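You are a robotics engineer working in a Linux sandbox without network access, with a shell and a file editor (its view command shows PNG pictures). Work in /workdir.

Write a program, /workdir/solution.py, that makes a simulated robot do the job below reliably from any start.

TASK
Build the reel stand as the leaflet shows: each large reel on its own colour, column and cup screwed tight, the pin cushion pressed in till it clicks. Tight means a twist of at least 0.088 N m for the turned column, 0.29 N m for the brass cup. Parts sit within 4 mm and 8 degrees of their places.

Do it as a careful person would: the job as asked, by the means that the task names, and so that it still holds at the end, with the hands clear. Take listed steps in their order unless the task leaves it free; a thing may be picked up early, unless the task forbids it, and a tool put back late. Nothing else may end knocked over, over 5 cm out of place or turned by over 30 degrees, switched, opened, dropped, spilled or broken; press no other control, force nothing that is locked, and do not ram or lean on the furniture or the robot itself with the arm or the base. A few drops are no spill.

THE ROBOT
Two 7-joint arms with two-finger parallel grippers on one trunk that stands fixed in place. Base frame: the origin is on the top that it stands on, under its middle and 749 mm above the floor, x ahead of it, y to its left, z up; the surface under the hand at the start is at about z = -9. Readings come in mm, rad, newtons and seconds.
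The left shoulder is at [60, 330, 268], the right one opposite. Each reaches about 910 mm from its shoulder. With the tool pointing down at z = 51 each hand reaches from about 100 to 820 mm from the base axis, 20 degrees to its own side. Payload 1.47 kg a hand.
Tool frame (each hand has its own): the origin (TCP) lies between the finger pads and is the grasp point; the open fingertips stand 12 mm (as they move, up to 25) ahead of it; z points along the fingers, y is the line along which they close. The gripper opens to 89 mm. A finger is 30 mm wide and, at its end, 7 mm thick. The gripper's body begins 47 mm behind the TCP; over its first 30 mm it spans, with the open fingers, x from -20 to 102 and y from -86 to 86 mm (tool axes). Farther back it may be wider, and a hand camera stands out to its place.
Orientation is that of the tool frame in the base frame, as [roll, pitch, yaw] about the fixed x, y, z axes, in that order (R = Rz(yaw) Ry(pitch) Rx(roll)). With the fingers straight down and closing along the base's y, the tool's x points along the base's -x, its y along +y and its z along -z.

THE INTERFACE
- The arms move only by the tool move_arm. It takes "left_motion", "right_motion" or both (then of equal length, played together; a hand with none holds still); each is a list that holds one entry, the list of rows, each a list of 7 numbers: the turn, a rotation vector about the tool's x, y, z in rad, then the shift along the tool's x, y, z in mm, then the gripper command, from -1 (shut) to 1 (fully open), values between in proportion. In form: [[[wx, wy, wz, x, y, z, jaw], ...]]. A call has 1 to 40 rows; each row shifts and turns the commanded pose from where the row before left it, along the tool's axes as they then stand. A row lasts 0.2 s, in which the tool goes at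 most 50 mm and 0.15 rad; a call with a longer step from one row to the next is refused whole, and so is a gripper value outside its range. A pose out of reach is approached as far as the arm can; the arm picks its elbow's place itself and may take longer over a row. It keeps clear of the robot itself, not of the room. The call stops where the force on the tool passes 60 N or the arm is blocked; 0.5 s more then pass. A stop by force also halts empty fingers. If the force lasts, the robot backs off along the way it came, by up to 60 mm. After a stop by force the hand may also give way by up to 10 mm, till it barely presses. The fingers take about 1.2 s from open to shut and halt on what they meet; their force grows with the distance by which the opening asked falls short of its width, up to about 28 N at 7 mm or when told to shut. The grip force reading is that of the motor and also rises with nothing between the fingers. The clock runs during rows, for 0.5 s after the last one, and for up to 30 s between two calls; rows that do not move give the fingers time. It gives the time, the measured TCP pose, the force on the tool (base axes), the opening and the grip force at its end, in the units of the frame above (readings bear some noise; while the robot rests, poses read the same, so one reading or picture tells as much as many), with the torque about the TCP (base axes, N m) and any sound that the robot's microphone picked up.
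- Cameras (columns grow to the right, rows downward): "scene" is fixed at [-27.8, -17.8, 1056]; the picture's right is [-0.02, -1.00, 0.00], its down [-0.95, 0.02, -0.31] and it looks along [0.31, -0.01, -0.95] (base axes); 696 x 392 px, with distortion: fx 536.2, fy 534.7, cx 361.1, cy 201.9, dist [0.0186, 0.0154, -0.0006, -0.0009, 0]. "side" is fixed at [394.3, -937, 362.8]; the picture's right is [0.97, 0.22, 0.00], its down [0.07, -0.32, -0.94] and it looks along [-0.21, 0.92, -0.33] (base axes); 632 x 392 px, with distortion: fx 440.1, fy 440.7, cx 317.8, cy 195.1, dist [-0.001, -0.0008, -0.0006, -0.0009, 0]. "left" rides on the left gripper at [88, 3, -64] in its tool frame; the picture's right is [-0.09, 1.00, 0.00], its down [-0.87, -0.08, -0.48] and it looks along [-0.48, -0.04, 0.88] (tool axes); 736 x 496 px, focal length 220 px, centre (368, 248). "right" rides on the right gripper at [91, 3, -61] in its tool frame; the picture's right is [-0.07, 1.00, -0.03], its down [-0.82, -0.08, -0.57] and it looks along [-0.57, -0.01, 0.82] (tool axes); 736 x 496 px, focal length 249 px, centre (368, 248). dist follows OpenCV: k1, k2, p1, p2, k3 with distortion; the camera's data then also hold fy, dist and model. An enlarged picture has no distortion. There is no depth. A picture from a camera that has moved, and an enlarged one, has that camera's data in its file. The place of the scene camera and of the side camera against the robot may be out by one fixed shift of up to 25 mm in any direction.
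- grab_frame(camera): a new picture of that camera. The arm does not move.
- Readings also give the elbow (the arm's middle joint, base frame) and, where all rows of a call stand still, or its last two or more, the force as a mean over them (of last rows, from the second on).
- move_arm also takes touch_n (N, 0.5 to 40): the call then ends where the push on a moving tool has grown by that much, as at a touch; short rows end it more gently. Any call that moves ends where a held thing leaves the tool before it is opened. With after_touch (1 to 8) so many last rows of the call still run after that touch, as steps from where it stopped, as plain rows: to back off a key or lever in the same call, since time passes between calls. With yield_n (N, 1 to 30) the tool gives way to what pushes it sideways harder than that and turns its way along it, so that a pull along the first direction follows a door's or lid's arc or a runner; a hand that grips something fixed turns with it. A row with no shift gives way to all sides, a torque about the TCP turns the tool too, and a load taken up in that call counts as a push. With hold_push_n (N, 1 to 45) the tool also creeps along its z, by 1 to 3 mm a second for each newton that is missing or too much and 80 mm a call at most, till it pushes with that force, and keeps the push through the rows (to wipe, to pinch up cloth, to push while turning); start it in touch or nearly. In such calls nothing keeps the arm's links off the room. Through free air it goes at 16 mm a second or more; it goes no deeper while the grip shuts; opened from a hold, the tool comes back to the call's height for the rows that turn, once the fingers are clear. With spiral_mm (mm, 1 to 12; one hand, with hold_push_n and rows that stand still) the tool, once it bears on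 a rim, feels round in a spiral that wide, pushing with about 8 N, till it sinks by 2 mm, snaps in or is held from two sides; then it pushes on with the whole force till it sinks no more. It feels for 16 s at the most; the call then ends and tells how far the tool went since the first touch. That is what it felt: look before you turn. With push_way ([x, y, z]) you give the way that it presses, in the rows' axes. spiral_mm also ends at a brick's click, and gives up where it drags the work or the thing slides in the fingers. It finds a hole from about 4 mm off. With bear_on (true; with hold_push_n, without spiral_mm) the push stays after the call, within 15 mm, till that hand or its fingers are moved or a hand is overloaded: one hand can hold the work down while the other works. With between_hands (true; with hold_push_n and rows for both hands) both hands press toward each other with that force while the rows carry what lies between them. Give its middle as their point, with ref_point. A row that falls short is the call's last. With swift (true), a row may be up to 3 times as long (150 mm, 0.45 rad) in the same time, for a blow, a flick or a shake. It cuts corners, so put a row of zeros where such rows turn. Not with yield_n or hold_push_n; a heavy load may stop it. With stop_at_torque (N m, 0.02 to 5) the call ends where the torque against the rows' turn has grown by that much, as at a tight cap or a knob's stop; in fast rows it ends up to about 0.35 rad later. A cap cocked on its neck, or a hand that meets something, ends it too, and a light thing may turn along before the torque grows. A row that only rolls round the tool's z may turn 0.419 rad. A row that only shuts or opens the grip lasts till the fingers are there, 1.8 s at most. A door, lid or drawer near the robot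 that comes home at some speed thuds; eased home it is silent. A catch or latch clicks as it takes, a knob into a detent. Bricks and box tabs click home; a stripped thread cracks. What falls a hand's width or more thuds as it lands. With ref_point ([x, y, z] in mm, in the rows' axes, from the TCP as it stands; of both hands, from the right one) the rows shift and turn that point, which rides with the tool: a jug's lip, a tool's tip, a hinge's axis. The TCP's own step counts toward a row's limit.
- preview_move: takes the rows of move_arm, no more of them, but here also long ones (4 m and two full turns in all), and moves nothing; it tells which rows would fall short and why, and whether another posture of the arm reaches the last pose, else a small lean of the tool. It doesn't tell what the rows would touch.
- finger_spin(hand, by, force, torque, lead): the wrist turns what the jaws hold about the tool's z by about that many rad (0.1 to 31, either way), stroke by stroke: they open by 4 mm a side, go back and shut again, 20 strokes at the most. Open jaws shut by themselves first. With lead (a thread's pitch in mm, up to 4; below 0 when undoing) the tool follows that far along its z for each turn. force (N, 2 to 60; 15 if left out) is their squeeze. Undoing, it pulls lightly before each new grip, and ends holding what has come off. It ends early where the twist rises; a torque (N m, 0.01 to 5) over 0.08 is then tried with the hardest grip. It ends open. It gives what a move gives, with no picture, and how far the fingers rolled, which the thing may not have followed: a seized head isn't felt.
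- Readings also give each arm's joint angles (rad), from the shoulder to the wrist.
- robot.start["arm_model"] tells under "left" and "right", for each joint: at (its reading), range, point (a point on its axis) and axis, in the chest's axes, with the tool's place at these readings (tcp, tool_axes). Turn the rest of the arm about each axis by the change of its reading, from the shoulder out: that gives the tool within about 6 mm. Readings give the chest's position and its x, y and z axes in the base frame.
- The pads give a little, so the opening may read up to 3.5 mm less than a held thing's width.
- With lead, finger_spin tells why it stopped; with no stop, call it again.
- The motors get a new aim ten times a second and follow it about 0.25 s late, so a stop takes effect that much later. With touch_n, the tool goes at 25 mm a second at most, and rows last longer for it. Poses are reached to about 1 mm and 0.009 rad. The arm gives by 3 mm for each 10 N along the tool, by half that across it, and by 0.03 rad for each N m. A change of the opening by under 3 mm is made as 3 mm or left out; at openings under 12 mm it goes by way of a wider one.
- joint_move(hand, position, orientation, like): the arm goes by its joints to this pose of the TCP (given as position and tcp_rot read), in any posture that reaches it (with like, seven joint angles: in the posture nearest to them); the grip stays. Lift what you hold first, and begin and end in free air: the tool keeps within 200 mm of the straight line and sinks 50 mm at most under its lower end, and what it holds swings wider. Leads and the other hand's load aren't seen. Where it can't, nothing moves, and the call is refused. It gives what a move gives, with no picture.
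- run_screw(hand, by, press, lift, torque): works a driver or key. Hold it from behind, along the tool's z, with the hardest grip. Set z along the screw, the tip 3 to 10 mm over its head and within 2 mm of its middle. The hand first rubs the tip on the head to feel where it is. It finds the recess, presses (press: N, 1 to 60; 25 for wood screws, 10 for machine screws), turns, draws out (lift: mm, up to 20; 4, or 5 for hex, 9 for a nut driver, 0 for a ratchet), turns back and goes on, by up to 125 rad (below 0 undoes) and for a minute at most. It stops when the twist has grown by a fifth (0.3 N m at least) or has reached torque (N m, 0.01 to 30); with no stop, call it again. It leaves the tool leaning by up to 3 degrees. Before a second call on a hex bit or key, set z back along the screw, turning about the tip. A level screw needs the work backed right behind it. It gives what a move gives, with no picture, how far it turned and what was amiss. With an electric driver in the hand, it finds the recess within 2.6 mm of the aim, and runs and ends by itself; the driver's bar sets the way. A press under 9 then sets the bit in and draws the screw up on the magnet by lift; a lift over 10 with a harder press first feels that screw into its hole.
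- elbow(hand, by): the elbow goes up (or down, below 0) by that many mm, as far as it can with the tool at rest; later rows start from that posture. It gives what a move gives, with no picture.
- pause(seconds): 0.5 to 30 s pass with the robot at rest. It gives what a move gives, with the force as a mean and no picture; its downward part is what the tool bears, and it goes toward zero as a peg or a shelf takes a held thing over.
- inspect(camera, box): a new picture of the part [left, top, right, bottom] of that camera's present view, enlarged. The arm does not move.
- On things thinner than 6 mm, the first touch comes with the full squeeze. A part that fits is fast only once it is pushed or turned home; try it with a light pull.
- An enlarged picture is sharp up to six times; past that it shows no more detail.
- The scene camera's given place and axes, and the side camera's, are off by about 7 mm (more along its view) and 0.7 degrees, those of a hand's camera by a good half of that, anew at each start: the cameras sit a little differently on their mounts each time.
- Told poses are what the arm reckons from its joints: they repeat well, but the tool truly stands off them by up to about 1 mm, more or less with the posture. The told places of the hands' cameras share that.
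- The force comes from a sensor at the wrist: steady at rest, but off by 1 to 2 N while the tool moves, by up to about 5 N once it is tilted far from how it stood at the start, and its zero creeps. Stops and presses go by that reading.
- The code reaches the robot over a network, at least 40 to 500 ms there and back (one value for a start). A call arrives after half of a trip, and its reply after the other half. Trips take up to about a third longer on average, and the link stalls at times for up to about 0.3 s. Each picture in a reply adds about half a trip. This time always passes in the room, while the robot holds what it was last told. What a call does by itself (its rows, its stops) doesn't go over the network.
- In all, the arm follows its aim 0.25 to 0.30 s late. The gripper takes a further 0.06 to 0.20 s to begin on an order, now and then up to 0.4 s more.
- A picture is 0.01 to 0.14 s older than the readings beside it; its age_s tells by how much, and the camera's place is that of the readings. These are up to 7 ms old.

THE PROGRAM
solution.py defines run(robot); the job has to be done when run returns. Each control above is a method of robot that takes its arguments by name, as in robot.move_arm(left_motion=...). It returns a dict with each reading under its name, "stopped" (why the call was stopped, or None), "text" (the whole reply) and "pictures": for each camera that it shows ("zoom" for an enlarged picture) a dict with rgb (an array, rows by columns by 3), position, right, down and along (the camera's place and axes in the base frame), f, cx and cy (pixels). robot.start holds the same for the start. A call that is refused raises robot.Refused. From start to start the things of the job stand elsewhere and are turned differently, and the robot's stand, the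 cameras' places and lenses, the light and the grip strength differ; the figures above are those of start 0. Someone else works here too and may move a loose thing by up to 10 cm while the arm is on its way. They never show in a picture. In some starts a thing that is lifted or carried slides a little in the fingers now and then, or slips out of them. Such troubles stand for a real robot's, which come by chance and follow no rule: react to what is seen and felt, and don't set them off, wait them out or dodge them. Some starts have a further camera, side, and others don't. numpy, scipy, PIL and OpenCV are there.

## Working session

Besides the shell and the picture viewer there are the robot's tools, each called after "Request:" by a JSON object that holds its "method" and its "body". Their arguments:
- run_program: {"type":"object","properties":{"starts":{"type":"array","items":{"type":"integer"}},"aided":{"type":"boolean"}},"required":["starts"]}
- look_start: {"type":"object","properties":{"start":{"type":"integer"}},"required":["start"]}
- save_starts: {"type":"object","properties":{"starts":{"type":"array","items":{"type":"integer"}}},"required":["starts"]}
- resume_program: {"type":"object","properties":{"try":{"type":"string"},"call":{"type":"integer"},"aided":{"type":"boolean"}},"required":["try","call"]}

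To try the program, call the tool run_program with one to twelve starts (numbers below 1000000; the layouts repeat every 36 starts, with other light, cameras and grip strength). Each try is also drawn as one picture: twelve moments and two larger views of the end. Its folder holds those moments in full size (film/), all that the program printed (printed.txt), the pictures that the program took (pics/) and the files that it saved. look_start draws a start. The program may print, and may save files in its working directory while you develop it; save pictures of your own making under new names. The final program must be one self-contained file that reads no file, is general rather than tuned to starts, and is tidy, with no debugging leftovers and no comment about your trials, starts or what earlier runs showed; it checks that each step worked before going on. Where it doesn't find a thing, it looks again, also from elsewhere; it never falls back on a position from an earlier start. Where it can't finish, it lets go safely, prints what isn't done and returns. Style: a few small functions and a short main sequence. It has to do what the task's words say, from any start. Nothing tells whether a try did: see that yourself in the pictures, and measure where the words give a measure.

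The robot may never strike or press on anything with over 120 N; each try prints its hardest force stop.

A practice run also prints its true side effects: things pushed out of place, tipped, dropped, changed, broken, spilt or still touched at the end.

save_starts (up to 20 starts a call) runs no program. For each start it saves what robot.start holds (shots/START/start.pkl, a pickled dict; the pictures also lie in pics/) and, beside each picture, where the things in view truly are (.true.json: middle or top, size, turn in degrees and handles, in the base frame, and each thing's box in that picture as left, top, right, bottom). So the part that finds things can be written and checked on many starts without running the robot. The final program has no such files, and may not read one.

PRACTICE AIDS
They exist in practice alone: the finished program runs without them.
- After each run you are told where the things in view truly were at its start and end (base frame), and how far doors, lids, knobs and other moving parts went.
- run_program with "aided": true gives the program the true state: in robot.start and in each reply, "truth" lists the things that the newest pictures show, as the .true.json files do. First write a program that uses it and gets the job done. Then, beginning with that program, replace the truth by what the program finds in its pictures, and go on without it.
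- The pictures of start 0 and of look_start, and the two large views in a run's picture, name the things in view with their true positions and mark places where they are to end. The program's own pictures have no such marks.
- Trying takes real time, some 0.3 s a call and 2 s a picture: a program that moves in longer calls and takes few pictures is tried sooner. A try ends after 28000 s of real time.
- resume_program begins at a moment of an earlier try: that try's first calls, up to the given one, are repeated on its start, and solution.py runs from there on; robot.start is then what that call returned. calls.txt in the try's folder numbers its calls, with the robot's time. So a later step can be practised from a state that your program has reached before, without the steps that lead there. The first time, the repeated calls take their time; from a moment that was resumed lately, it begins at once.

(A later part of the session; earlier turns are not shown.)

```bash
cd /workdir && wc -l src/*.py && cat src/d_arm.py src/e_bench.py
```

```text
   89 src/a_head.py
  129 src/b_shapes.py
  194 src/c_vision.py
  166 src/d_arm.py
  226 src/e_bench.py
  206 src/f_find.py
  231 src/g_handle.py
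  146 src/h_job.py
 1387 total

# ---------------------------------------------------------------- arms

TIP = 24.5  # how far the fingertips stand ahead of the tool point
PLAY = 10  # by how much open fingers are wider than what they take
HOVER = shift(z=70)


class Link:
    """Passes calls on to the robot, and keeps its newest readings and all that it has told."""

    def __init__(self, robot):
        self.robot, self.readings, self.told = robot, dict(robot.start), []

    def __call__(self, control, **arguments):
        try:
            reply = getattr(self.robot, control)(**arguments)
        except self.robot.Refused as refusal:
            raise OutOfReach(f"{control} was refused: {refusal}") from None
        self.readings.update(reply)
        self.told.append(reply["text"])
        return reply


class Arm:
    def __init__(self, link, name):
        self.link, self.name, self.side = link, name, 1 if name == "left" else -1
        self.model = {key: np.array(value, float) for key, value in link.readings["arm_model"][name].items()}
        self.chest = np.array(link.readings["chest position"])
        self.gap, self.mount = self.read("opening"), np.eye(4)
        self.camera = View(link("grab_frame", camera=name)["pictures"][name], self.mount)
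        self.lens = inv(self.pose) @ self.camera.told
        tuck = 1.7 if name == "left" else 0  # turns the shoulder's housing away from the other arm
        self.rest = np.array([tuck, 0, -tuck, 1.1, 0, 2.35, 0])
        self.load = self.hold = None  # the part in the fingers, and its pose in the tool frame

    def read(self, name):
        return np.array(self.link.readings[f"{self.name}_{name}"], float)

    @property
    def pose(self):
        return nudge([*self.read("position"), *Rotation.from_euler("xyz", self.read("tcp_rot")).as_rotvec()])

    def outward(self, point):
        return bearing(point[:2] - self.model["point"][0, :2])

    def roll_left(self):
        """How far the wrist can still roll on about the tool's z."""
        return 2.8 - self.read("joint angles")[6] * self.model["axis"][6] @ self.model["tool_axes"][2]

    def chain(self, joints):
        """The tool's pose, and a point and the axis of each joint, at these joint angles."""
        model, pose, points, axes = self.model, shift(*self.chest), [], []
        turns = Rotation.from_rotvec(model["axis"] * (joints - model["at"])[:, None]).as_matrix()
        for point, axis, rotation in zip(model["point"], model["axis"], turns):
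            points.append(apply(pose, point))
            axes.append(pose[:3, :3] @ axis)
            pose[:3, :3] = pose[:3, :3] @ rotation
            pose[:3, 3] = points[-1] - pose[:3, :3] @ point
        pose[:3] = np.c_[pose[:3, :3] @ model["tool_axes"].T, apply(pose, model["tcp"])]
        return pose, np.array(points), np.array(axes)

    def converge(self, joints, goal, still):
        """Moves the joint angles, all but one, till the tool is at the goal. Tells whether it got there."""
        for _ in range(25):
            pose, points, axes = self.chain(joints)
            error = np.r_[place(goal) - place(pose), 300 * rotvec(goal @ inv(pose))]
            if norm(error) < 0.3:
                return True
            rates = np.c_[np.cross(axes, place(pose) - points), 300 * axes].T * (np.arange(7) != still)
            step = rates.T @ np.linalg.solve(rates @ rates.T + 25 * np.eye(6), error)
            joints += step / max(1, 2 * abs(step).max())
        return False

    def solve(self, goal):
        """Joint angles for a pose, with the elbow up and every joint off its limits; else None."""
        sense, outward = self.model["axis"][0, 2], self.outward(apply(goal, [0, 0, -200]))
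        joints = np.array([sense * outward, 0, 0, 2.2, 0, 0.8, -sense * wrap(bearing(goal[:, 0]) - outward)])
        if not self.converge(joints, goal, 2):
            return None
        swivel = np.clip(joints[0] + 0.25, 0, 1) * np.clip(max(1 - 4 * joints[1], 3 * joints[0] - 3.5), 0, 1)
        joints[[0, 2]] += -swivel, swivel  # keeps the elbow off a wall at the side, and off the camera's mast
        reached, (low, high) = self.converge(joints, goal, 0), self.model["range"].T
        joints[6] = wrap(joints[6])
        return joints if reached and min(*(joints - low), *(high - joints)) > 0.08 else None

    def limbs(self, joints):
        """Centres of balls, of some 55 mm radius, along the arm from the shoulder to the gripper."""
        pose, points, axes = self.chain(joints)
        housings = [points[joint] + aside * axes[joint] + share * (points[joint + 1] - points[joint])
                    for joint, aside in ((1, -65), (1, 15), (3, -25), (3, 70)) for share in (0, 0.45)]
        return np.vstack([housings, subdivide([*points, apply(pose, [0, 0, -60])], 60)])

    def hull(self, gap):
        """Points on the hand, in the tool frame."""
        half = gap / 2
        finger = np.vstack([box((-15, 15), (half, half + 7), (11, TIP), 7),
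                            box((-15, 15), (half, half + 13), (-20, 11), 9),
                            box((-17, 17), (half, half + 20), (-32, -20), 12),
                            box((-17, 17), (0, half + 35), (-47, -32), 16),
                            box((-25, 25), (0, half + 46), (-130, -47), 18)])
        camera = apply(self.lens, box((-16, 16), (-16, 16), (-32, 2), 12))
        return np.vstack([finger, finger * [1, -1, 1], camera, box((-56, -30), (-17, 17), (-125, -85), 18)])

    def play(self, rows, **options):
        """Runs rows of (turn, shift). Tells whether a touch or twist that was asked for ended them."""
        rows = [[*map(float, row), float(np.clip(self.gap / 44.5 - 1, -1, 1))] for row in rows]
        for first in range(0, len(rows), 40):
            reply = self.link("move_arm", **{f"{self.name}_motion": [rows[first:first + 40]]}, **options)
            stop = reply["stopped"]
            if stop and (not options or "left the tool" in stop):
                raise Failed(stop)
            if stop:
                return True
        return False

    def move(self, goal, step=35.0, **options):
        """Goes straight to a pose, by so many mm a row at most."""
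        change = inv(self.pose) @ goal
        spin = rotvec(change)
        count = int(max(norm(place(change)) / step, norm(spin) / 0.13)) + 1
        return self.play([np.r_[spin, apply(turn(*(-spin * row / count)), place(change))] / count
                          for row in range(count)], **options)

    def preview(self, goal):
        change = inv(self.pose) @ goal
        row = np.r_[rotvec(change), place(change), 0].tolist()
        if "fall short" in self.link("preview_move", **{f"{self.name}_motion": [[row]]})["text"]:
            raise OutOfReach("the arm would fall short")

    def swing(self, joints):
        """Goes to a posture by the joints; close to the other arm, where that is refused, by rows."""
        goal = self.chain(joints)[0]
        angles = Rotation.from_matrix(goal[:3, :3]).as_euler("xyz")
        try:
            stop = self.link("joint_move", hand=self.name, position=place(goal).tolist(),
                             orientation=angles.tolist(), like=joints.tolist())["stopped"]
            if stop:
                raise Failed(stop)
        except OutOfReach:
            for step in subdivide([self.read("joint angles"), joints], 0.4)[1:]:
                self.preview(self.chain(step)[0])
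                self.move(self.chain(step)[0])

    def grip(self, gap):
        self.gap = gap
        self.play(np.zeros((1, 6)))

    def press(self, force, rows=6, spin=0.0, **options):
        """Pushes straight down, rolling by `spin` in each row."""
        return self.play([[0, 0, spin, 0, 0, 0]] * rows, hold_push_n=force,
                         push_way=(-self.pose[2, :3]).tolist(), **options)

    def look(self, shape, pose, margin, past_load=True):
        """An enlarged view of where a shape is expected."""
        self.camera.told = self.pose @ self.lens
        pixels, size = self.camera.project(apply(pose, shape.rims(margin))), self.camera.size
        across, down = np.clip(pixels.real, 0, size.real), np.clip(pixels.imag, 0, size.imag)
        corners = [int(edge) for edge in (across.min(), down.min(), across.max(), down.max())]
        view = View(self.link("inspect", camera=self.name, box=corners)["pictures"]["zoom"], self.mount)
        pads = [(x, side * (self.read("opening") / 2 + 6), 0) for x in (-10, -3, 3, 10) for side in (-1, 1)]
        view.hand.append((copies(turned((6.5, -45), (6.5, TIP)), pads), self.pose))
        if self.load and past_load:
            view.hand.append((self.load.shape, self.pose @ self.hold))
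        return view



# ---------------------------------------------------------------- the bench

@dataclass(eq=False)
class Thing:
    name: str
    shape: Shape
    host: str = None  # what it goes on
    seat: tuple = (0, 0, 0)  # where its foot belongs on the stand
    waist: float = 0  # the height on it down to which the fingers go
    depth: float = 0  # how far it sinks onto its host
    proud: float = 0  # how much of that is left for screwing or pressing
    tilts: tuple = (0,)  # the ways it can come to rest
    pose: np.ndarray = None
    lay: np.ndarray = None  # its pose before it was lifted
    marks: Shape = None  # what to look for, where that is not its shape

    @property
    def looks(self):
        return self.marks or self.shape

    @property
    def height(self):
        return self.shape.rims()[:, 2].max()

    def width(self, low, high):
        profile = subdivide(self.shape.bodies[0][1], 1)
        return 2 * profile[(profile[:, 1] > low) & (profile[:, 1] < high), 0].max()

    @property
    def middle(self):
        return self.middle_at(self.pose)

    def middle_at(self, pose):
        return apply(pose, [0, 0, self.height / 2])


DECKS = {"base": 18, "tier": 105}  # the heights of the stand's flat tops


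def parts_list():
    """The parts in the leaflet's order."""
    rows = [("column", COLUMN, "base", [(0, 0, 18)], (57, 13, 4), (pi / 2, 0)),
            ("large reel", LARGE, "base", SPOTS, (20, 36, 0), (0, pi / 2)),
            ("tier", TIER, "base", [(0, 0, 90)], (17.5, 38, 0), (0,)),
            ("cup", CUP, "tier", [(0, 0, 118)], (15, 10, 4), (0, 1.05, pi / 2, pi)),
            ("pin", PIN, "tier", HOLES + [0, 0, 78], (22, 12, 0), (pi / 2,)),
            ("small reel", SMALL, "tier", HOLES + [0, 0, 90], (14, 32, 0), (0, pi / 2)),
            ("cushion", CUSHION, "cup", [(0, 0, 140)], (11, 8, 1.5), (0, 0.95, pi / 2, pi))]
    return [Thing(name, shape, host, seat, *sizes, tilts)
            for name, shape, host, seats, sizes, tilts in rows for seat in seats]


class Bench:
    """The arms, and what is known of the things in front of them."""

    def __init__(self, robot):
        self.link = Link(robot)
        self.arms = [Arm(self.link, name) for name in ("left", "right")]
        self.base, self.block = Thing("base", BASE), Thing("block", BLOCK)
        self.leaflet, self.feet = Thing("leaflet", LEAFLET), Thing("robot", ROBOT_FEET, pose=np.eye(4))
        self.scale, self.built, self.loose = 1.0, [self.base], parts_list()
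        self.sized, self.surveys = False, 0
        self.misses, self.tried = [], []  # for the part at hand: where it was not to be had, and poses already tried

    @property
    def table(self):
        return self.base.pose[2, 3]

    @property
    def deck(self):
        return [thing for thing in self.built if thing.name in DECKS][-1]

    @property
    def crown(self):
        """The shape of the top deck with all that stands on it, in the base's frame."""
        return sum((thing.shape.moved(thing.seat) for thing in self.built[self.built.index(self.deck):]), Shape())

    def resize(self):
        """Gives the things the size that the base was found to have."""
        for thing in (self.base, self.block, *self.loose):
            thing.shape, thing.seat = thing.shape.moved(scale=self.scale), np.multiply(thing.seat, self.scale)
            thing.waist, thing.depth = thing.waist * self.scale, thing.depth * self.scale
        self.block.marks, self.sized = FULL_BLOCK.moved(scale=self.scale), True

    def things(self, skip=()):
        return [thing for thing in (self.feet, self.leaflet, self.block, *self.built, *self.loose)
                if thing.pose is not None and thing not in skip]

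    def other(self, arm):
        return self.arms[arm is self.arms[0]]

    def host(self, part):
        return next(thing for thing in self.built if thing.name == part.host)

    def seat(self, part):
        return self.base.pose @ shift(*part.seat)

    def set_stand(self, thing, pose):
        """Puts the stand where one of its parts was seen."""
        for each in self.built:
            each.pose = pose @ shift(*np.subtract(each.seat, thing.seat))

    def tick_off(self):
        """Counts the next part as built. Pins show how the tier is turned once its holes are covered."""
        part = self.loose.pop(0)
        self.built.append(part)
        part.pose, host = self.seat(part), self.host(part)
        if part.name == "pin":
            host.marks = host.looks + part.shape.moved(part.seat - host.seat)

    def missed(self, point):
        return sum(norm(point - miss) < 12 for miss in self.misses)

    def screens(self, point, but):
        return [(thing.shape, thing.pose) for thing in self.things([but]) if norm(thing.middle - point) < 120]

    def posts(self, skip=()):
        return np.vstack([thing.shape.posts(thing.pose) for thing in self.things(skip)])

    def clearance(self, points, skip=()):
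        """Each point's distance from the nearest thing, up to 80 mm."""
        room, posts = np.full(len(points), 80.0), self.posts(skip)
        outside = posts[:, :3] - np.clip(posts[:, :3], points.min(0), points.max(0) + [0, 0, np.inf])
        for x, y, top, radius in posts[norm(outside, axis=1) < posts[:, 3] + 80]:
            aside = np.hypot(points[:, 0] - x, points[:, 1] - y) - radius
            room = np.minimum(room, np.maximum(aside, points[:, 2] - top))
        if self.leaflet.pose is not None:
            x, y, z = apply(inv(self.leaflet.pose), points).T
            room = np.minimum(room, np.max([0.5 * z - 0.87 * x - 4, abs(y) - 215, z - 290], 0))
        return room


# ---------------------------------------------------------------- getting about

ROOM = (640, 450)  # how far ahead and aside the arms may go freely; beyond that there may be a wall


def stations(start, end):
    """Joint angles on a way that changes the posture only over the table, and not with the shoulder tucked in."""
    def ahead(joints):
        swivel = 0.25 if joints[2] < -1 else joints[2]
        return np.r_[np.clip(joints[0] + joints[2], -0.12, 1.15) - swivel, joints[1], swivel, joints[3:]]

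    first, last = ahead(start), ahead(end)
    return [start, *np.linspace(first, last, int(abs((last - first)[[0, 2]].sum())) + 2), end]


def headroom(bench, arm, start, end, goal):
    """How near the hand and its load come to anything, up to 20 mm, on a way to the goal by two raised poses."""
    now = arm.read("joint angles")
    ends = [arm.solve(start) if start[2, 3] > arm.pose[2, 3] else now, arm.solve(end), arm.solve(goal)]
    if any(joints is None for joints in ends):
        return -np.inf
    way = subdivide(stations(*ends[:2]), 0.15)
    spreads = [abs(arm.limbs(joints)[:, 1]).max() + 55 for joints in (now, ends[2], *way)]
    if max(spreads) > max(ROOM[1], *spreads[:2]) + 20:
        return -np.inf
    hand = arm.hull(arm.read("opening"))
    if arm.load:
        hand = np.vstack([hand, apply(arm.hold, arm.load.shape.rims())])
    return min(20, *(bench.clearance(apply(arm.chain(joints)[0], hand), [arm.load]).min() for joints in way))


def glide(bench, arm, goal):
    """Takes the hand to a pose by the lowest way that is clear."""
    best = (0, None, None)
    for floor in (0, 160, 200, 240, 300, 400):
        ends = [shift(z=max(0, floor - pose[2, 3])) @ pose for pose in (arm.pose, goal)]
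        best = max(best, (headroom(bench, arm, *ends, goal), *ends), key=lambda way: way[0])
        if best[0] >= 20:
            break
    room, start, end = best
    if room <= 0:
        raise OutOfReach("the hand has no clear way")
    if start[2, 3] > arm.pose[2, 3] + 1:
        arm.move(start)
    for joints in stations(arm.read("joint angles"), arm.solve(end)):
        if abs(joints - arm.read("joint angles")).max() > 0.05:
            arm.swing(joints)
    arm.move(goal)


def park(bench, arm):
    home = arm.chain(arm.rest)[0]
    if norm(place(arm.pose) - place(home)) > 10:
        glide(bench, arm, home)
        arm.swing(arm.rest)


def travel(bench, arm, goal):
    park(bench, bench.other(arm))
    glide(bench, arm, goal)


def hover(bench, options, what):
    """Brings a hand over the easiest (effort, arm, pose, ...) that the robot can do. Gives that choice."""
    for cost, arm, tool, *more in sorted(options, key=lambda option: option[0]):
        if cost < np.inf:
            with suppress(OutOfReach):
                travel(bench, arm, HOVER @ tool)
                arm.preview(tool)
                bench.tried.append(tool)
                return arm, tool, *more
    raise OutOfReach(f"no hand can get at {what}")


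def effort(bench, arm, tool, gap, part=None):
    """How awkward a pose is for an arm: infinite where it is out of reach or would hit something."""
    hand = apply(tool, arm.hull(gap))
    if hand[:, 2].min() < bench.table + 0.3 or tool[2, 2] > -0.5:
        return np.inf
    room = bench.clearance(hand, [part]).min()
    if room < 1 or (joints := arm.solve(tool)) is None or (raised := arm.solve(HOVER @ tool)) is None:
        return np.inf
    other = bench.other(arm)
    limbs, parked = np.vstack([arm.limbs(raised), arm.limbs(joints)]), other.limbs(other.rest)
    apart = min(cdist(limbs, parked).min() - 115, cdist(hand, parked).min() - 55)
    extent = np.maximum(abs(hand).max(0), abs(limbs).max(0) + 55)[:2]
    beyond = extent - np.maximum(abs(place(tool)[:2]) + 50, ROOM)
    risky = beyond[1] > 50 and extent[1] - arm.side * bench.base.pose[1, 3] > 570
    if apart < 1 or risky or bench.clearance(limbs[-6:-1], [part]).min() < 45:
        return np.inf
    again = sum(norm(place(old) - place(tool)) < 30 and norm(rotvec(inv(old) @ tool)) < 0.3 for old in bench.tried)
    return 5 * again + 12 / room + 60 / apart + 0.1 * joints[6] ** 2 + 0.1 * beyond.clip(0).sum()
```

```bash
cd /workdir && cat src/f_find.py; tools/lg 248 PART 60; cat tools/lg; cat dev/hooks.py
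```

```text
# ---------------------------------------------------------------- finding things

SIZES = np.arange(0.9, 1.11, 0.02)


def overlook(bench):
    """Pictures of the whole table, from other places each time."""
    views, (ahead, aside, _) = [], circle(5, 30)[bench.surveys % 5] * (bench.surveys > 0)
    bench.surveys += 1
    for arm in bench.arms:
        arm.grip(89)
        for x, y, tilt, aim in ((330, 345, 0, 160), (400, 345, 0.35, 460), (400, 110, 0.35, 460), (310, 110, 0, 160)):
            travel(bench, arm, pointing((x - abs(ahead), arm.side * (y - abs(aside)), 400), pi, tilt))
            views.append(arm.look(BASE, shift(aim, arm.side * y * 1.2), 115))
    return views


def find_stand(bench, views, scales):
    """Finds the stand by its top deck and what stands on that; its x axis is to point at the red spot."""
    chart, deck = Chart(views, (60, -500), (640, 500), 3 if bench.deck is bench.base else 2), bench.deck
    level = shift(z=-5) if deck.pose is None else shift(z=bench.table) @ turn(z=bearing(deck.pose[:, 0]))
    rests = [level @ turn(z=yaw - pi / 5) for yaw in around(24, 2 * pi / 5)]
    _, pose, scale = search_sizes(chart, bench.crown, rests, scales)
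    if deck is bench.base:
        hues = [hue(views, apply(pose, (circle(12, 12) + spot) * scale * bench.scale)) for spot in SPOTS]
        pose = pose @ turn(z=around(5)[np.argmax(np.array(hues)[:, 0])])
    bench.set_stand(bench.base, pose)
    return scale


def find_leaflet(bench, views):
    chart = Chart(views, (380, -620), (800, 620), 3)
    rests = [shift(z=bench.table) @ turn(z=yaw) for yaw in np.arange(-0.32, 0.33, 0.02)]
    _, pose, scale = search_sizes(chart, LEAFLET, rests, SIZES, abs(chart.cells[..., 1]) < 380)
    bench.leaflet.pose = pose * [scale, scale, scale, 1]


def circle_base(bench, arm):
    """Views of the base from several sides, each with the base's pose as seen from the camera."""
    sightings, shape = [], BASE.moved(scale=bench.scale)
    for spin, distance, tilt in ((0, 400, 0), (-1.1, 280, 0), (-2.2, 140, 0), (-1.3, 170, 0.4), (0, 170, -0.3),
                                 (1.3, 170, 0.4), (2.2, 140, 0)):
        pose = bench.base.pose
        tool = pointing(place(pose), arm.outward(place(pose)) + pi + spin, tilt) @ shift(z=-distance - 5)
        if effort(bench, arm, tool, 89) == np.inf:
            continue
        with suppress(OutOfReach):
            travel(bench, arm, tool)
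            view = arm.look(shape, pose, 15)
            pose = sweep(view, shape, pose, pose, (15, 15, 0, 0, 0, 0.06))
            pose, quality = fit(view, shape, pose, pose, (9, 9, 9, 0.03, 0.03, 0.1), 8)
            if quality < 0.7:
                raise Failed("the base is not where it was seen")
            sightings.append((view, inv(view.pose) @ pose))
            bench.base.pose = shift(*place(pose)[:2], bench.table) @ turn(z=bearing(pose[:, 0]))
    return sightings


def calibrate(bench):
    """Finds how the cameras sit on the hands, along with the base's place and size and how the arms disagree."""
    def misses(x):
        spots, mounts = apply(base(x), SPOTS * x[4]), x[8:].reshape(2, 6)
        rays = [unit(apply(inv(view.told @ nudge(mount)), spots + arm.side * x[5:8]))
                - unit(apply(seen, SPOTS * bench.scale))
                for arm, mount, own in zip(bench.arms, mounts, sightings) for view, seen in own]
        return np.r_[400 * np.ravel(rays), 2 * x[5:8], np.ravel(mounts / np.repeat([4, 0.007], 3))]

    def base(x):
        return bench.base.pose @ shift(*x[:3]) @ turn(z=x[3])

    sightings = [circle_base(bench, arm) for arm in bench.arms]
    best = least_squares(misses, np.r_[np.zeros(4), bench.scale, np.zeros(15)], loss="soft_l1", f_scale=0.5)
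    if min(map(len, sightings)) < 3 or np.percentile(abs(best.fun), 85) > 1.5:
        raise Failed("the views of the base do not agree")
    bench.base.pose, bench.scale = base(best.x), best.x[4]
    for arm, mount in zip(bench.arms, best.x[8:].reshape(2, 6)):
        arm.mount[:] = nudge(mount)


def resting(thing, tilt):
    """Poses of a thing that rests on a level at this tilt, with its middle over the origin."""
    pose = turn(y=tilt) @ shift(z=-thing.height / 2)
    points = apply(pose, thing.shape.rims())
    span = 2 * pi if 0 < tilt < pi else {"tier": pi / 2, "block": pi}.get(thing.name, 0)
    yaws = around(int(span * points[:, 0].max() / 3.5) + 1, span)
    return [shift(z=-points[:, 2].min()) @ turn(z=yaw) @ pose for yaw in yaws]


def guesses(bench, chart, thing, thorough):
    """Where the chart suggests that things of this kind lie; if thorough, in any way and also on the stand."""
    posts, poses = bench.posts(), []
    decks = [(DECKS[deck.name] * bench.scale, chart.covered(deck.shape.posts(deck.pose)))
             for deck in bench.built if deck.name in DECKS and thorough]
    for tilt, (height, area) in product(thing.tilts if thorough else thing.tilts[:1], [(0, True), *decks]):
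        free = area & ~chart.covered(posts[posts[:, 2] > bench.table + height + 1])
        rests = [shift(z=bench.table + height) @ rest for rest in resting(thing, tilt)]
        poses += [pose for _, pose in search(chart, thing.looks, rests, free, 2 if height else 12)]
    return poses


def doubt(bench, views, thing, pose):
    """What speaks against an unexpected sighting: an odd way or place to lie, or that it runs on like a seam."""
    axis = apply(pose, np.outer(np.linspace(-0.5, 1.5, 21), [0, 0, thing.height]))
    odd = [abs(pose[2, 2] - np.cos(thing.tilts[0])) > 0.1, axis[10, 2] > bench.table + thing.height / 2 + 10]
    contrast = 1
    if thing.name == "pin":
        for view in facing(views, axis[10])[:1]:
            colours = view.colours(view.project(axis[None]))[0]
            contrast = min(1, *(norm(colours[6:15].mean(0) - ends.mean(0)) for ends in (colours[1:5], colours[16:20])))
    return 0.1 + 0.08 * sum(odd) + 0.3 * (1 - contrast)


def rate(bench, views, thing, guess):
    """How well the pictures show a thing near a guessed pose, and the pose as fitted."""
    middle, qualities = thing.middle_at(guess), []
    for view in facing(views, middle):
        view.screens = bench.screens(middle, thing)
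        if not qualities:
            guess = sweep(view, thing.looks, guess, shift(*middle), (7, 7, 0, 0, 0, 0.06))
        pose, quality = fit(view, thing.looks, guess, shift(*middle), (2, 2, 0, 0, 0, 0.05))
        if quality:
            guess = guess if qualities else pose
            qualities.append(quality)
    return np.mean(sorted(qualities)[-2:] or [0]), guess


def find_kind(bench, views, chart, group, likely, thorough):
    """Gives the things of one kind the best of the places that were expected or that the chart suggests."""
    kind, rated = group[0], []
    for index, guess in enumerate(likely + guesses(bench, chart, kind, thorough)):
        quality, pose = rate(bench, views, kind, guess)
        quality -= 0.2 * bench.missed(kind.middle_at(pose))
        rated.append((quality - (index >= len(likely)) * doubt(bench, views, kind, pose), pose))
    for thing in group:
        quality, pose = max(rated, key=lambda one: one[0], default=(0, None))
        if quality > 0.4:
            thing.pose = pose
            rated = [one for one in rated if norm(kind.middle_at(one[1]) - thing.middle) > 15]


def find_parts(bench, views):
    """Looks for every loose thing; the striking kinds and the next part claim their places first."""
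    chart, sought = Chart(views, (-60, -680), (680, 680), 1.5), bench.loose[0]
    things = [bench.block, *bench.loose]
    expected = [(thing.name, thing.pose) for thing in things if thing.pose is not None]
    expected.append((sought.name, bench.seat(sought)))
    for thing in things:
        thing.pose = None
    for name in dict.fromkeys(("tier", "block", sought.name, "cup", "cushion", "large reel", "small reel", "pin")):
        group, likely = [thing for thing in things if thing.name == name], [p for n, p in expected if n == name]
        if name == "pin" and bench.block.pose is not None:
            likely += [bench.block.pose @ shift(*slot * bench.scale) for slot in SLOTS]
        if group:
            find_kind(bench, views, chart, group, likely, name == sought.name and bench.surveys > 1)


def share_out(bench, views):
    """Settles which large reel goes on which spot by colour; of like parts, the easiest goes first."""
    for name in ("large reel", "pin", "small reel"):
        group = [part for part in bench.loose if part.name == name]
        found = [replace(part) for part in group if part.pose is not None]
        found.sort(key=lambda one: (bench.missed(one.middle), one.pose[2, 2] < 0.9,
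                                    norm(one.middle - place(bench.seat(group[0])))))
        pairs = zip(group, found)
        if found and name == "large reel":
            ring = circle(12, 10 * bench.scale)
            spots = [hue(views, apply(bench.seat(part), ring)) for part in group]
            reels = [hue(views, one.middle + ring + [0, 0, one.height / 2]) for one in found]
            pairs = [(group[i], found[j]) for i, j in zip(*linear_sum_assignment(cdist(spots, reels) ** 2))]
        for part in group:
            part.pose = None
        for part, one in pairs:
            part.pose = one.pose


def survey(bench):
    """Takes stock of the table; the first time, it also sizes the base and sets the cameras right."""
    views = overlook(bench)
    if not bench.sized:
        bench.base.pose, bench.scale = None, 1.0
        bench.scale = find_stand(bench, views, SIZES[::2])
        find_leaflet(bench, views)
        calibrate(bench)
        bench.resize()
    find_stand(bench, views, [1.0])
    quality, pose = rate(bench, views, bench.deck, bench.deck.pose)
    bench.set_stand(bench.deck, pose)
    if quality < 0.5:
        raise Failed("the stand is not to be seen")
    find_leaflet(bench, views)
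    find_parts(bench, views)
    share_out(bench, views)


def locate(bench, arm, thing):
    """A close look at a thing that should be about where it was last seen. Gives its pose."""
    view, pivot = arm.look(thing.shape, thing.pose, 18), shift(*thing.middle)
    view.screens = bench.screens(thing.middle, thing)
    shape, spin = (bench.crown.moved(-thing.seat), 0.5) if thing is bench.deck else (thing.looks, 0.1)
    pose = sweep(view, shape, thing.pose, pivot, (10, 10, 0, 0, 0, spin))
    pose, quality = fit(view, thing.looks, pose, pivot, (2, 2, 0, 0, 0, 0.05))
    if quality < 0.55:
        raise Failed(f"the {thing.name} is not where it was seen")
    return pose
4 PART column t 3.0 cpu 0
16   done clear_hands
17 FAILED in glide the hand has no clear way left [330. 345. 400.] [-0.  0. -1.]
17 FAILED in overlook the hand has no clear way q 0.00
17 FAILED in survey the hand has no clear way q 0.00
19   done clear_hands
20 FAILED in glide the hand has no clear way left [320.7 316.5 400. ] [-0.  0. -1.]
20 FAILED in overlook the hand has no clear way q 0.00
20 FAILED in survey the hand has no clear way q 0.00
22   done clear_hands
23 FAILED in glide the hand has no clear way left [305.7 327.4 400. ] [-0.  0. -1.]
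23 FAILED in overlook the hand has no clear way q 0.00
23 FAILED in survey the hand has no clear way q 0.00
25   done clear_hands
26 FAILED in glide the hand has no clear way left [305.7 327.4 400. ] [-0.  0. -1.]
26 FAILED in overlook the hand has no clear way q 0.00
26 FAILED in survey the hand has no clear way q 0.00
28   done clear_hands
29 FAILED in glide the hand has no clear way left [320.7 316.5 400. ] [-0.  0. -1.]
29 FAILED in overlook the hand has no clear way q 0.00
29 FAILED in survey the hand has no clear way q 0.00
31   done clear_hands
32 FAILED in glide the hand has no clear way left [300. 345. 400.] [-0.  0. -1.]
32 FAILED in overlook the hand has no clear way q 0.00
32 FAILED in survey the hand has no clear way q 0.00
34   done clear_hands
35 FAILED in glide the hand has no clear way left [320.7 316.5 400. ] [-0.  0. -1.]
35 FAILED in overlook the hand has no clear way q 0.00
35 FAILED in survey the hand has no clear way q 0.00
35 FAILED in add_part the column could not be fitted q 0.00
   x2
37   done clear_hands
#!/bin/bash
# lg rundir pattern nth-from-end lines
d=$(ls -d /workdir/runs/*_start$1 | tail -1); n=$(grep -nE "$2" $d/log.txt | tail -${4:-1} | head -1 | cut -d: -f1); sed -n "$n,\$p" $d/log.txt | cut -c1-${W:-190} | awk '{k=$0; sub(/^[0-9]+ /,"",k); if(k==p){c++}else{if(c)print "   x" c+1; c=0; print}; p=k}' | head -${3:-20}


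# ---- development hooks
import pickle, time, traceback, os
np.set_printoptions(precision=1, suppress=True, linewidth=200)
cv2.setNumThreads(1)
_log = open('log.txt', 'w', buffering=1); _S = dict(n=0, v=0, q=0, bench=None, view=None)
def LOG(*a): print(_S['n'], *a, file=_log)
def six(T): return np.r_[place(T), np.degrees(rotvec(T))]
def plain(items): return [((s.bodies, s.edges, s.discs), p) for s, p in items]
def vd(v): return dict(v.__dict__, image=np.float16(v.image), hand=plain(v.hand), screens=plain(v.screens), mount=v.mount.copy(), fields={})
_call = Link.__call__
def call(self, control, **k):
    _S['n'] += 1
    r = _call(self, control, **k)
    if 'heard' in r['text']: LOG('   ', [l for l in r['text'].split('\n') if 'heard' in l])
    if 'short' in r['text']: LOG('   ', [l[:150] for l in r['text'].split('\n') if 'short' in l or 'reach' in l])
    if r['stopped'] or 'hold_push_n' in k:
        h = k.get('hand') or ('left' if 'left_motion' in k else 'right')
        LOG('     ', h[0], 'p', r[h + '_position'], 'j7', r[h + '_joint angles'][6], 'F', r[h + '_force'], 'Tz', r[h + '_ft_torque'][2], 'o', r[h + '_opening'], 'g', r[h + '_finger_force'],
            ('SPIRAL ' + ' '.join(l.split(':')[-1] for l in r['text'].split('\n') if 'since the first' in l)) if 'spiral_mm' in k else '', (r['stopped'] or '').replace('the force on the tool changed by as much as was asked', 'touch').split('):')[-1].split(';')[0][:40])
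    return r
Link.__call__ = call
def TRUE(point, cam='scene'):
    b = _S['bench']
    if 'truth' not in b.link.robot.start: return ''
    _S['n'] += 1
    T = b.link.robot.grab_frame(camera=cam)['truth']
    t = min(T, key=lambda t: norm(t['centre'] - point))
    return f"TRUE {t['name'][:12]} d {t['centre'] - point} tilt {t['tilt']}"
def wrapf(name, after=None, before=None):
    f = globals()[name]
    def g(*a, **k):
        pre = before(*a) if before else None
        try: r = f(*a, **k)
        except Failed as e:
            LOG('FAILED in', name, e, _S['goal'] if name == 'glide' else 'q %.2f' % _S['q'])
            if name in ('locate', 'check_hold', 'check_seated'): keep(name + '_bad')
            raise
        if after: after(r, pre, *a)
        return r
    globals()[name] = g
def keep(tag):
    v, shape, guess, pose = _S['view']
    pickle.dump(dict(view=vd(v), shape=plain([(shape, 0)])[0][0], guess=_S.get('guess'), pose=pose, q=_S['q']), open(f"v{_S['n']:04d}_{tag}.pkl", 'wb'))
def a_fit(r, pre, view, shape, guess, *a): _S['q'] = r[1]; _S['view'] = view, shape, guess, r[0]
wrapf('fit', a_fit)
wrapf('sweep', lambda r, pre, v, s, g, *a: _S.update(guess=g))
def a_over(r, pre, b): _S['views'] = r; _S['bench'] = b
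wrapf('overlook', a_over)
wrapf('calibrate', lambda r, pre, b: LOG('calibrated', 's %.1f' % (180 * b.scale), six(b.base.pose), 'mount', *[six(arm.mount) for arm in b.arms], 'res', np.percentile(10 * abs(_S['ls'].fun[:-15]), [90, 100]), 'views', (len(_S['ls'].fun) - 15) / 15))
def a_survey(r, pre, b):
    LOG('survey base', six(b.base.pose)[[0, 1, 5]], '; '.join(f'{t.name[:5]} ' + ('None' if t.pose is None else str(t.middle.round().astype(int)) + ('' if t.pose[2, 2] > .99 else 'T%d' % np.degrees(np.arccos(t.pose[2, 2].clip(-1, 1))))) for t in [b.block] + b.loose), 'cpu %.0f' % time.process_time())
    pickle.dump(dict(views=[vd(v) for v in _S['views']], base=b.base.pose, scale=b.scale, leaflet=b.leaflet.pose, built=len(b.built), before=pre, misses=b.misses, found=[t.pose for t in [b.block] + b.loose]), open(f'sv{b.surveys}.pkl', 'wb'))
wrapf('survey', a_survey, lambda b: [t.pose for t in [b.block] + b.loose])
def a_locate(r, pre, b, arm, t):
    LOG('   locate', t.name, arm.name[0], 'q %.2f' % _S['q'], 'at', place(r), 'moved', apply(r, [0, 0, t.height / 2])[:2] - t.middle[:2], '%.1f' % six(r @ inv(t.pose))[5]); keep('locate')
wrapf('locate', a_locate)
def a_hold(r, pre, b, arm):
    seen = inv(arm.pose) @ _S['view'][3]
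    LOG('   HOLD', arm.load.name, 'q %.2f' % _S['q'], 'foot', place(seen) - place(pre), 'tilt', six(seen @ inv(pre))[3:], TRUE(apply(arm.pose @ arm.hold, [0, 0, arm.load.height / 2]), arm.name)); keep('hold')
wrapf('check_hold', a_hold, lambda b, arm: arm.hold.copy())
def a_hover(r, pre, b, options, what):
    o = sorted(options, key=lambda o: o[0]); k = [x[2] is r[1] for x in o].index(True)
    LOG('  hover', what, r[0].name, place(r[1]), 'tilt %.2f' % np.arccos(-r[1][2, 2].clip(-1, 1)), 'rank', k, 'cost %.1f' % o[k][0], 'of', sum(x[0] < np.inf for x in o), r[3:])
wrapf('hover', a_hover)
wrapf('take', lambda r, pre, arm, goal, w: LOG('   took', arm.read('opening'), 'of %.1f' % w, 'off', place(inv(goal) @ arm.pose)))
wrapf('insert', lambda r, pre, b, arm: LOG('   inserted', place(pre.pose) - place(b.seat(pre))), lambda b, arm: arm.load)
def a_seated(r, pre, b, arm, p):
    LOG('   seated', p.name, 'q %.2f' % _S['q'], six(inv(b.seat(p)) @ _S['view'][3])[[0, 1, 2, 5]], TRUE(apply(b.seat(p), [0, 0, p.height / 2]), arm.name)); keep('seated')
wrapf('check_seated', a_seated)
wrapf('stroke', lambda r, pre, *a: LOG('   stroke twist', r))
wrapf('add_part', None, lambda b, p: LOG('PART', p.name, 't', b.link.readings['time'], 'cpu %.0f' % time.process_time()))
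for _n in ('set_down', 'make_room', 'hand_over', 'clear_hands', 'press_home', 'screw'): wrapf(_n, lambda r, pre, *a, n=_n: LOG('  done', n))
wrapf('look_at_stand', None, lambda b, arm, p: arm.load and LOG('   hold', p.name, TRUE(p.middle_at(arm.pose @ arm.hold), arm.name), 'x', arm.pose[:3, 0]))
wrapf('linear_sum_assignment', lambda r, pre, c: LOG('   hues', (10 * c[r] ** .5), 'next', 10 * np.sort(c, 1)[:, 1:2].ravel() ** .5))
wrapf('glide', None, lambda b, a, g: _S.update(goal=f'{a.name} {place(g)} {g[:3, 2]}')); wrapf('least_squares', lambda r, *a: _S.update(ls=r))

import fcntl
_fp = find_parts
def find_parts(*a):
    try: f = open('/tmp/lock%d' % (os.getpid() % 2), 'a'); fcntl.flock(f, fcntl.LOCK_EX)
    except OSError: f = None
    return _fp(*a)
def a_yaws(r, pre, b, p):
    if 'truth' in b.link.robot.start and p.name in ('column', 'tier', 'cup', 'cushion'):
        _S['n'] += 1
        LOG('   YAWS', [(t['name'][:5], t['centre'], t['yaw']) for t in b.link.robot.grab_frame(camera=min(b.arms, key=lambda a: a.pose[2, 3]).name)['truth'] if 'tier' in t['name'] or 'base' in t['name'] or 'column' in t['name']])
wrapf('add_part', a_yaws)
```

```bash
cd /workdir && cat tools/sim.py tools/simall; ls tools dev shots | head -120; tools/lg 213 'FAILED in glide' 6 7
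```

```text
# kinematics-only run of the whole job on saved layouts
exec(open('/workdir/tools/off.py').read())
class Kin(Fake):
    def bind(s,b): s.arms={a.name:a for a in b.arms}; s.ext=[]; s.b=b
    def at(s,a,j,gap=None):
        T=a.chain(j)[0]; gap=a.read('opening') if gap is None else gap
        s.ext.append(max(a.limbs(j)[:,1].max()+55,apply(T,a.hull(gap))[:,1].max()))
        return {a.name+'_position':place(T),a.name+'_tcp_rot':Rotation.from_matrix(T[:3,:3]).as_euler('xyz'),a.name+'_joint angles':j,a.name+'_opening':gap,'text':'snap','stopped':None}
    def joint_move(s,hand,like,**k):
        a=s.arms[hand]
        for j in np.linspace(a.read('joint angles'),like,8): r=s.at(a,j)
        return r
    def preview_move(s,**k): return dict(text='')
    def move_arm(s,**k):
        a=s.arms['left' if 'left_motion' in k else 'right']; T=a.pose; j=a.read('joint angles')
        for row in k[a.name+'_motion'][0]: T=T@shift(*row[3:6])@turn(*row[:3])
        assert a.converge(j,T,-1)
        return s.at(a,j,a.gap or None)
def load(n):
    L=pickle.load(open(f'/workdir/lay/{n}.pkl','rb')); F=Kin(int(str(n).split('_')[0])); b=Bench(F); F.bind(b)
    b.base.pose=L['base']; b.leaflet.pose=L['leaflet']; b.leaflet.shape=LEAFLET.moved(scale=L.get('lscale',1)); b.scale=L['scale']; b.resize(); b.surveys=2
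    for _ in range(L['built']-1): b.tick_off()
    for t,p in zip([b.block]+b.loose,L['found']): t.pose=p
    return b,F
locate=lambda b,a,t:t.pose
def take(arm,goal,width): arm.grip(width+14); arm.move(goal); arm.grip(width)
def screw(b,part,*a):
    tool,width=grasp(part,0); arm,g=reach_over(b,part,tool,width+14); return arm
def press_home(b,part,told): return reach_over(b,part,shift(z=part.height+TIP),0)[0]
def check_seated(*a): pass
def survey(b): raise KeyboardInterrupt
_hover=hover
def hover(b,options,what):
    r=_hover(b,options,what); c=next(o[0] for o in options if o[2] is r[1])
    if c>float(os.environ.get('C',12)): out.append('%s %s (%d,%d) c%.0f/%d%s'%(what.replace('the ',''),r[0].name[0],*place(r[1])[:2],c,sum(o[0]<np.inf for o in options),' l%.1f'%r[3] if len(r)>3 and r[3] is not None else ''))
    return r
def simulate(n,b,F):
    global out; out=[]; t0=time.time()
    for arm in b.arms: arm.move(shift(min(0,420-arm.pose[0,3]),0,max(0,410-arm.pose[2,3]))@arm.pose)
    clear_hands(b); e0=max(F.ext); F.ext.clear(); ymax=max(t.middle[1] for t in b.loose if t.pose is not None)
    while b.loose:
        p=b.loose[0]; m=None if p.pose is None else p.middle[:2].round()
        try: add_part(b,p)
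        except KeyboardInterrupt:
            out.append(f'FAIL {p.name} {m}')
            for a in b.arms: a.load=None
        except Failed as e: out.append(f'FAIL2 {e}')
        b.tick_off()
        if '_' in str(n): break
    print(n,'%.0fs'%(time.time()-t0),'ext %.0f %.0f y %.0f b %.0f |'%(e0,max(F.ext or [0]),ymax,b.base.pose[1,3]),'; '.join(out),flush=True)
if __name__=='__main__' and 'sim.py' in sys.argv[0]:
    for n in sys.argv[1:]: simulate(n,*load(n))
export OMP_NUM_THREADS=1 OPENBLAS_NUM_THREADS=1; cd /workdir; printf '%s\n' ${@:-$(ls lay | grep -v _ | sed 's/.pkl//')} | xargs -P2 -n1 python3 tools/sim.py 2>&1 | grep -vE '^[a-z ]+: ' | sort -n
dev:
drops.py
dry.py
e1.py
e10.py
e11.py
e12.py
e13.py
e14.py
e15.py
e2.py
e3.py
e4.py
e5.py
e6.py
e7.py
e8.py
e9.py
hooks.py
lib0.py
svonly.py

shots:
0
1
10
11
12
13
14
15
16
17
18
19
2
20
21
22
23
24
25
26
27
28
29
3
30
31
32
33
34
35
36
39
4
5
6
7
75
8
9

tools:
cal1.py
cal2.py
dv.py
ed.py
holds.py
lg
mk
mont.py
mosaic.py
off.py
pr
sim.py
simall
sv.py
svv.py
tf
tfind.py
truth.py
why.py
106 FAILED in glide the hand has no clear way left [445.8 -11.4  99.1] [-0.  0. -1.]
109   hover the column right [445.8 -11.4  29.1] tilt 0.00 rank 1 cost 21.6 of 5 (-1.5707963267948966,)
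110 FAILED in locate the column is not where it was seen q 0.05
117   done clear_hands
118 FAILED in glide the hand has no clear way left [320.7 316.5 400. ] [-0.  0. -1.]
118 FAILED in overlook the hand has no clear way q 0.05
```

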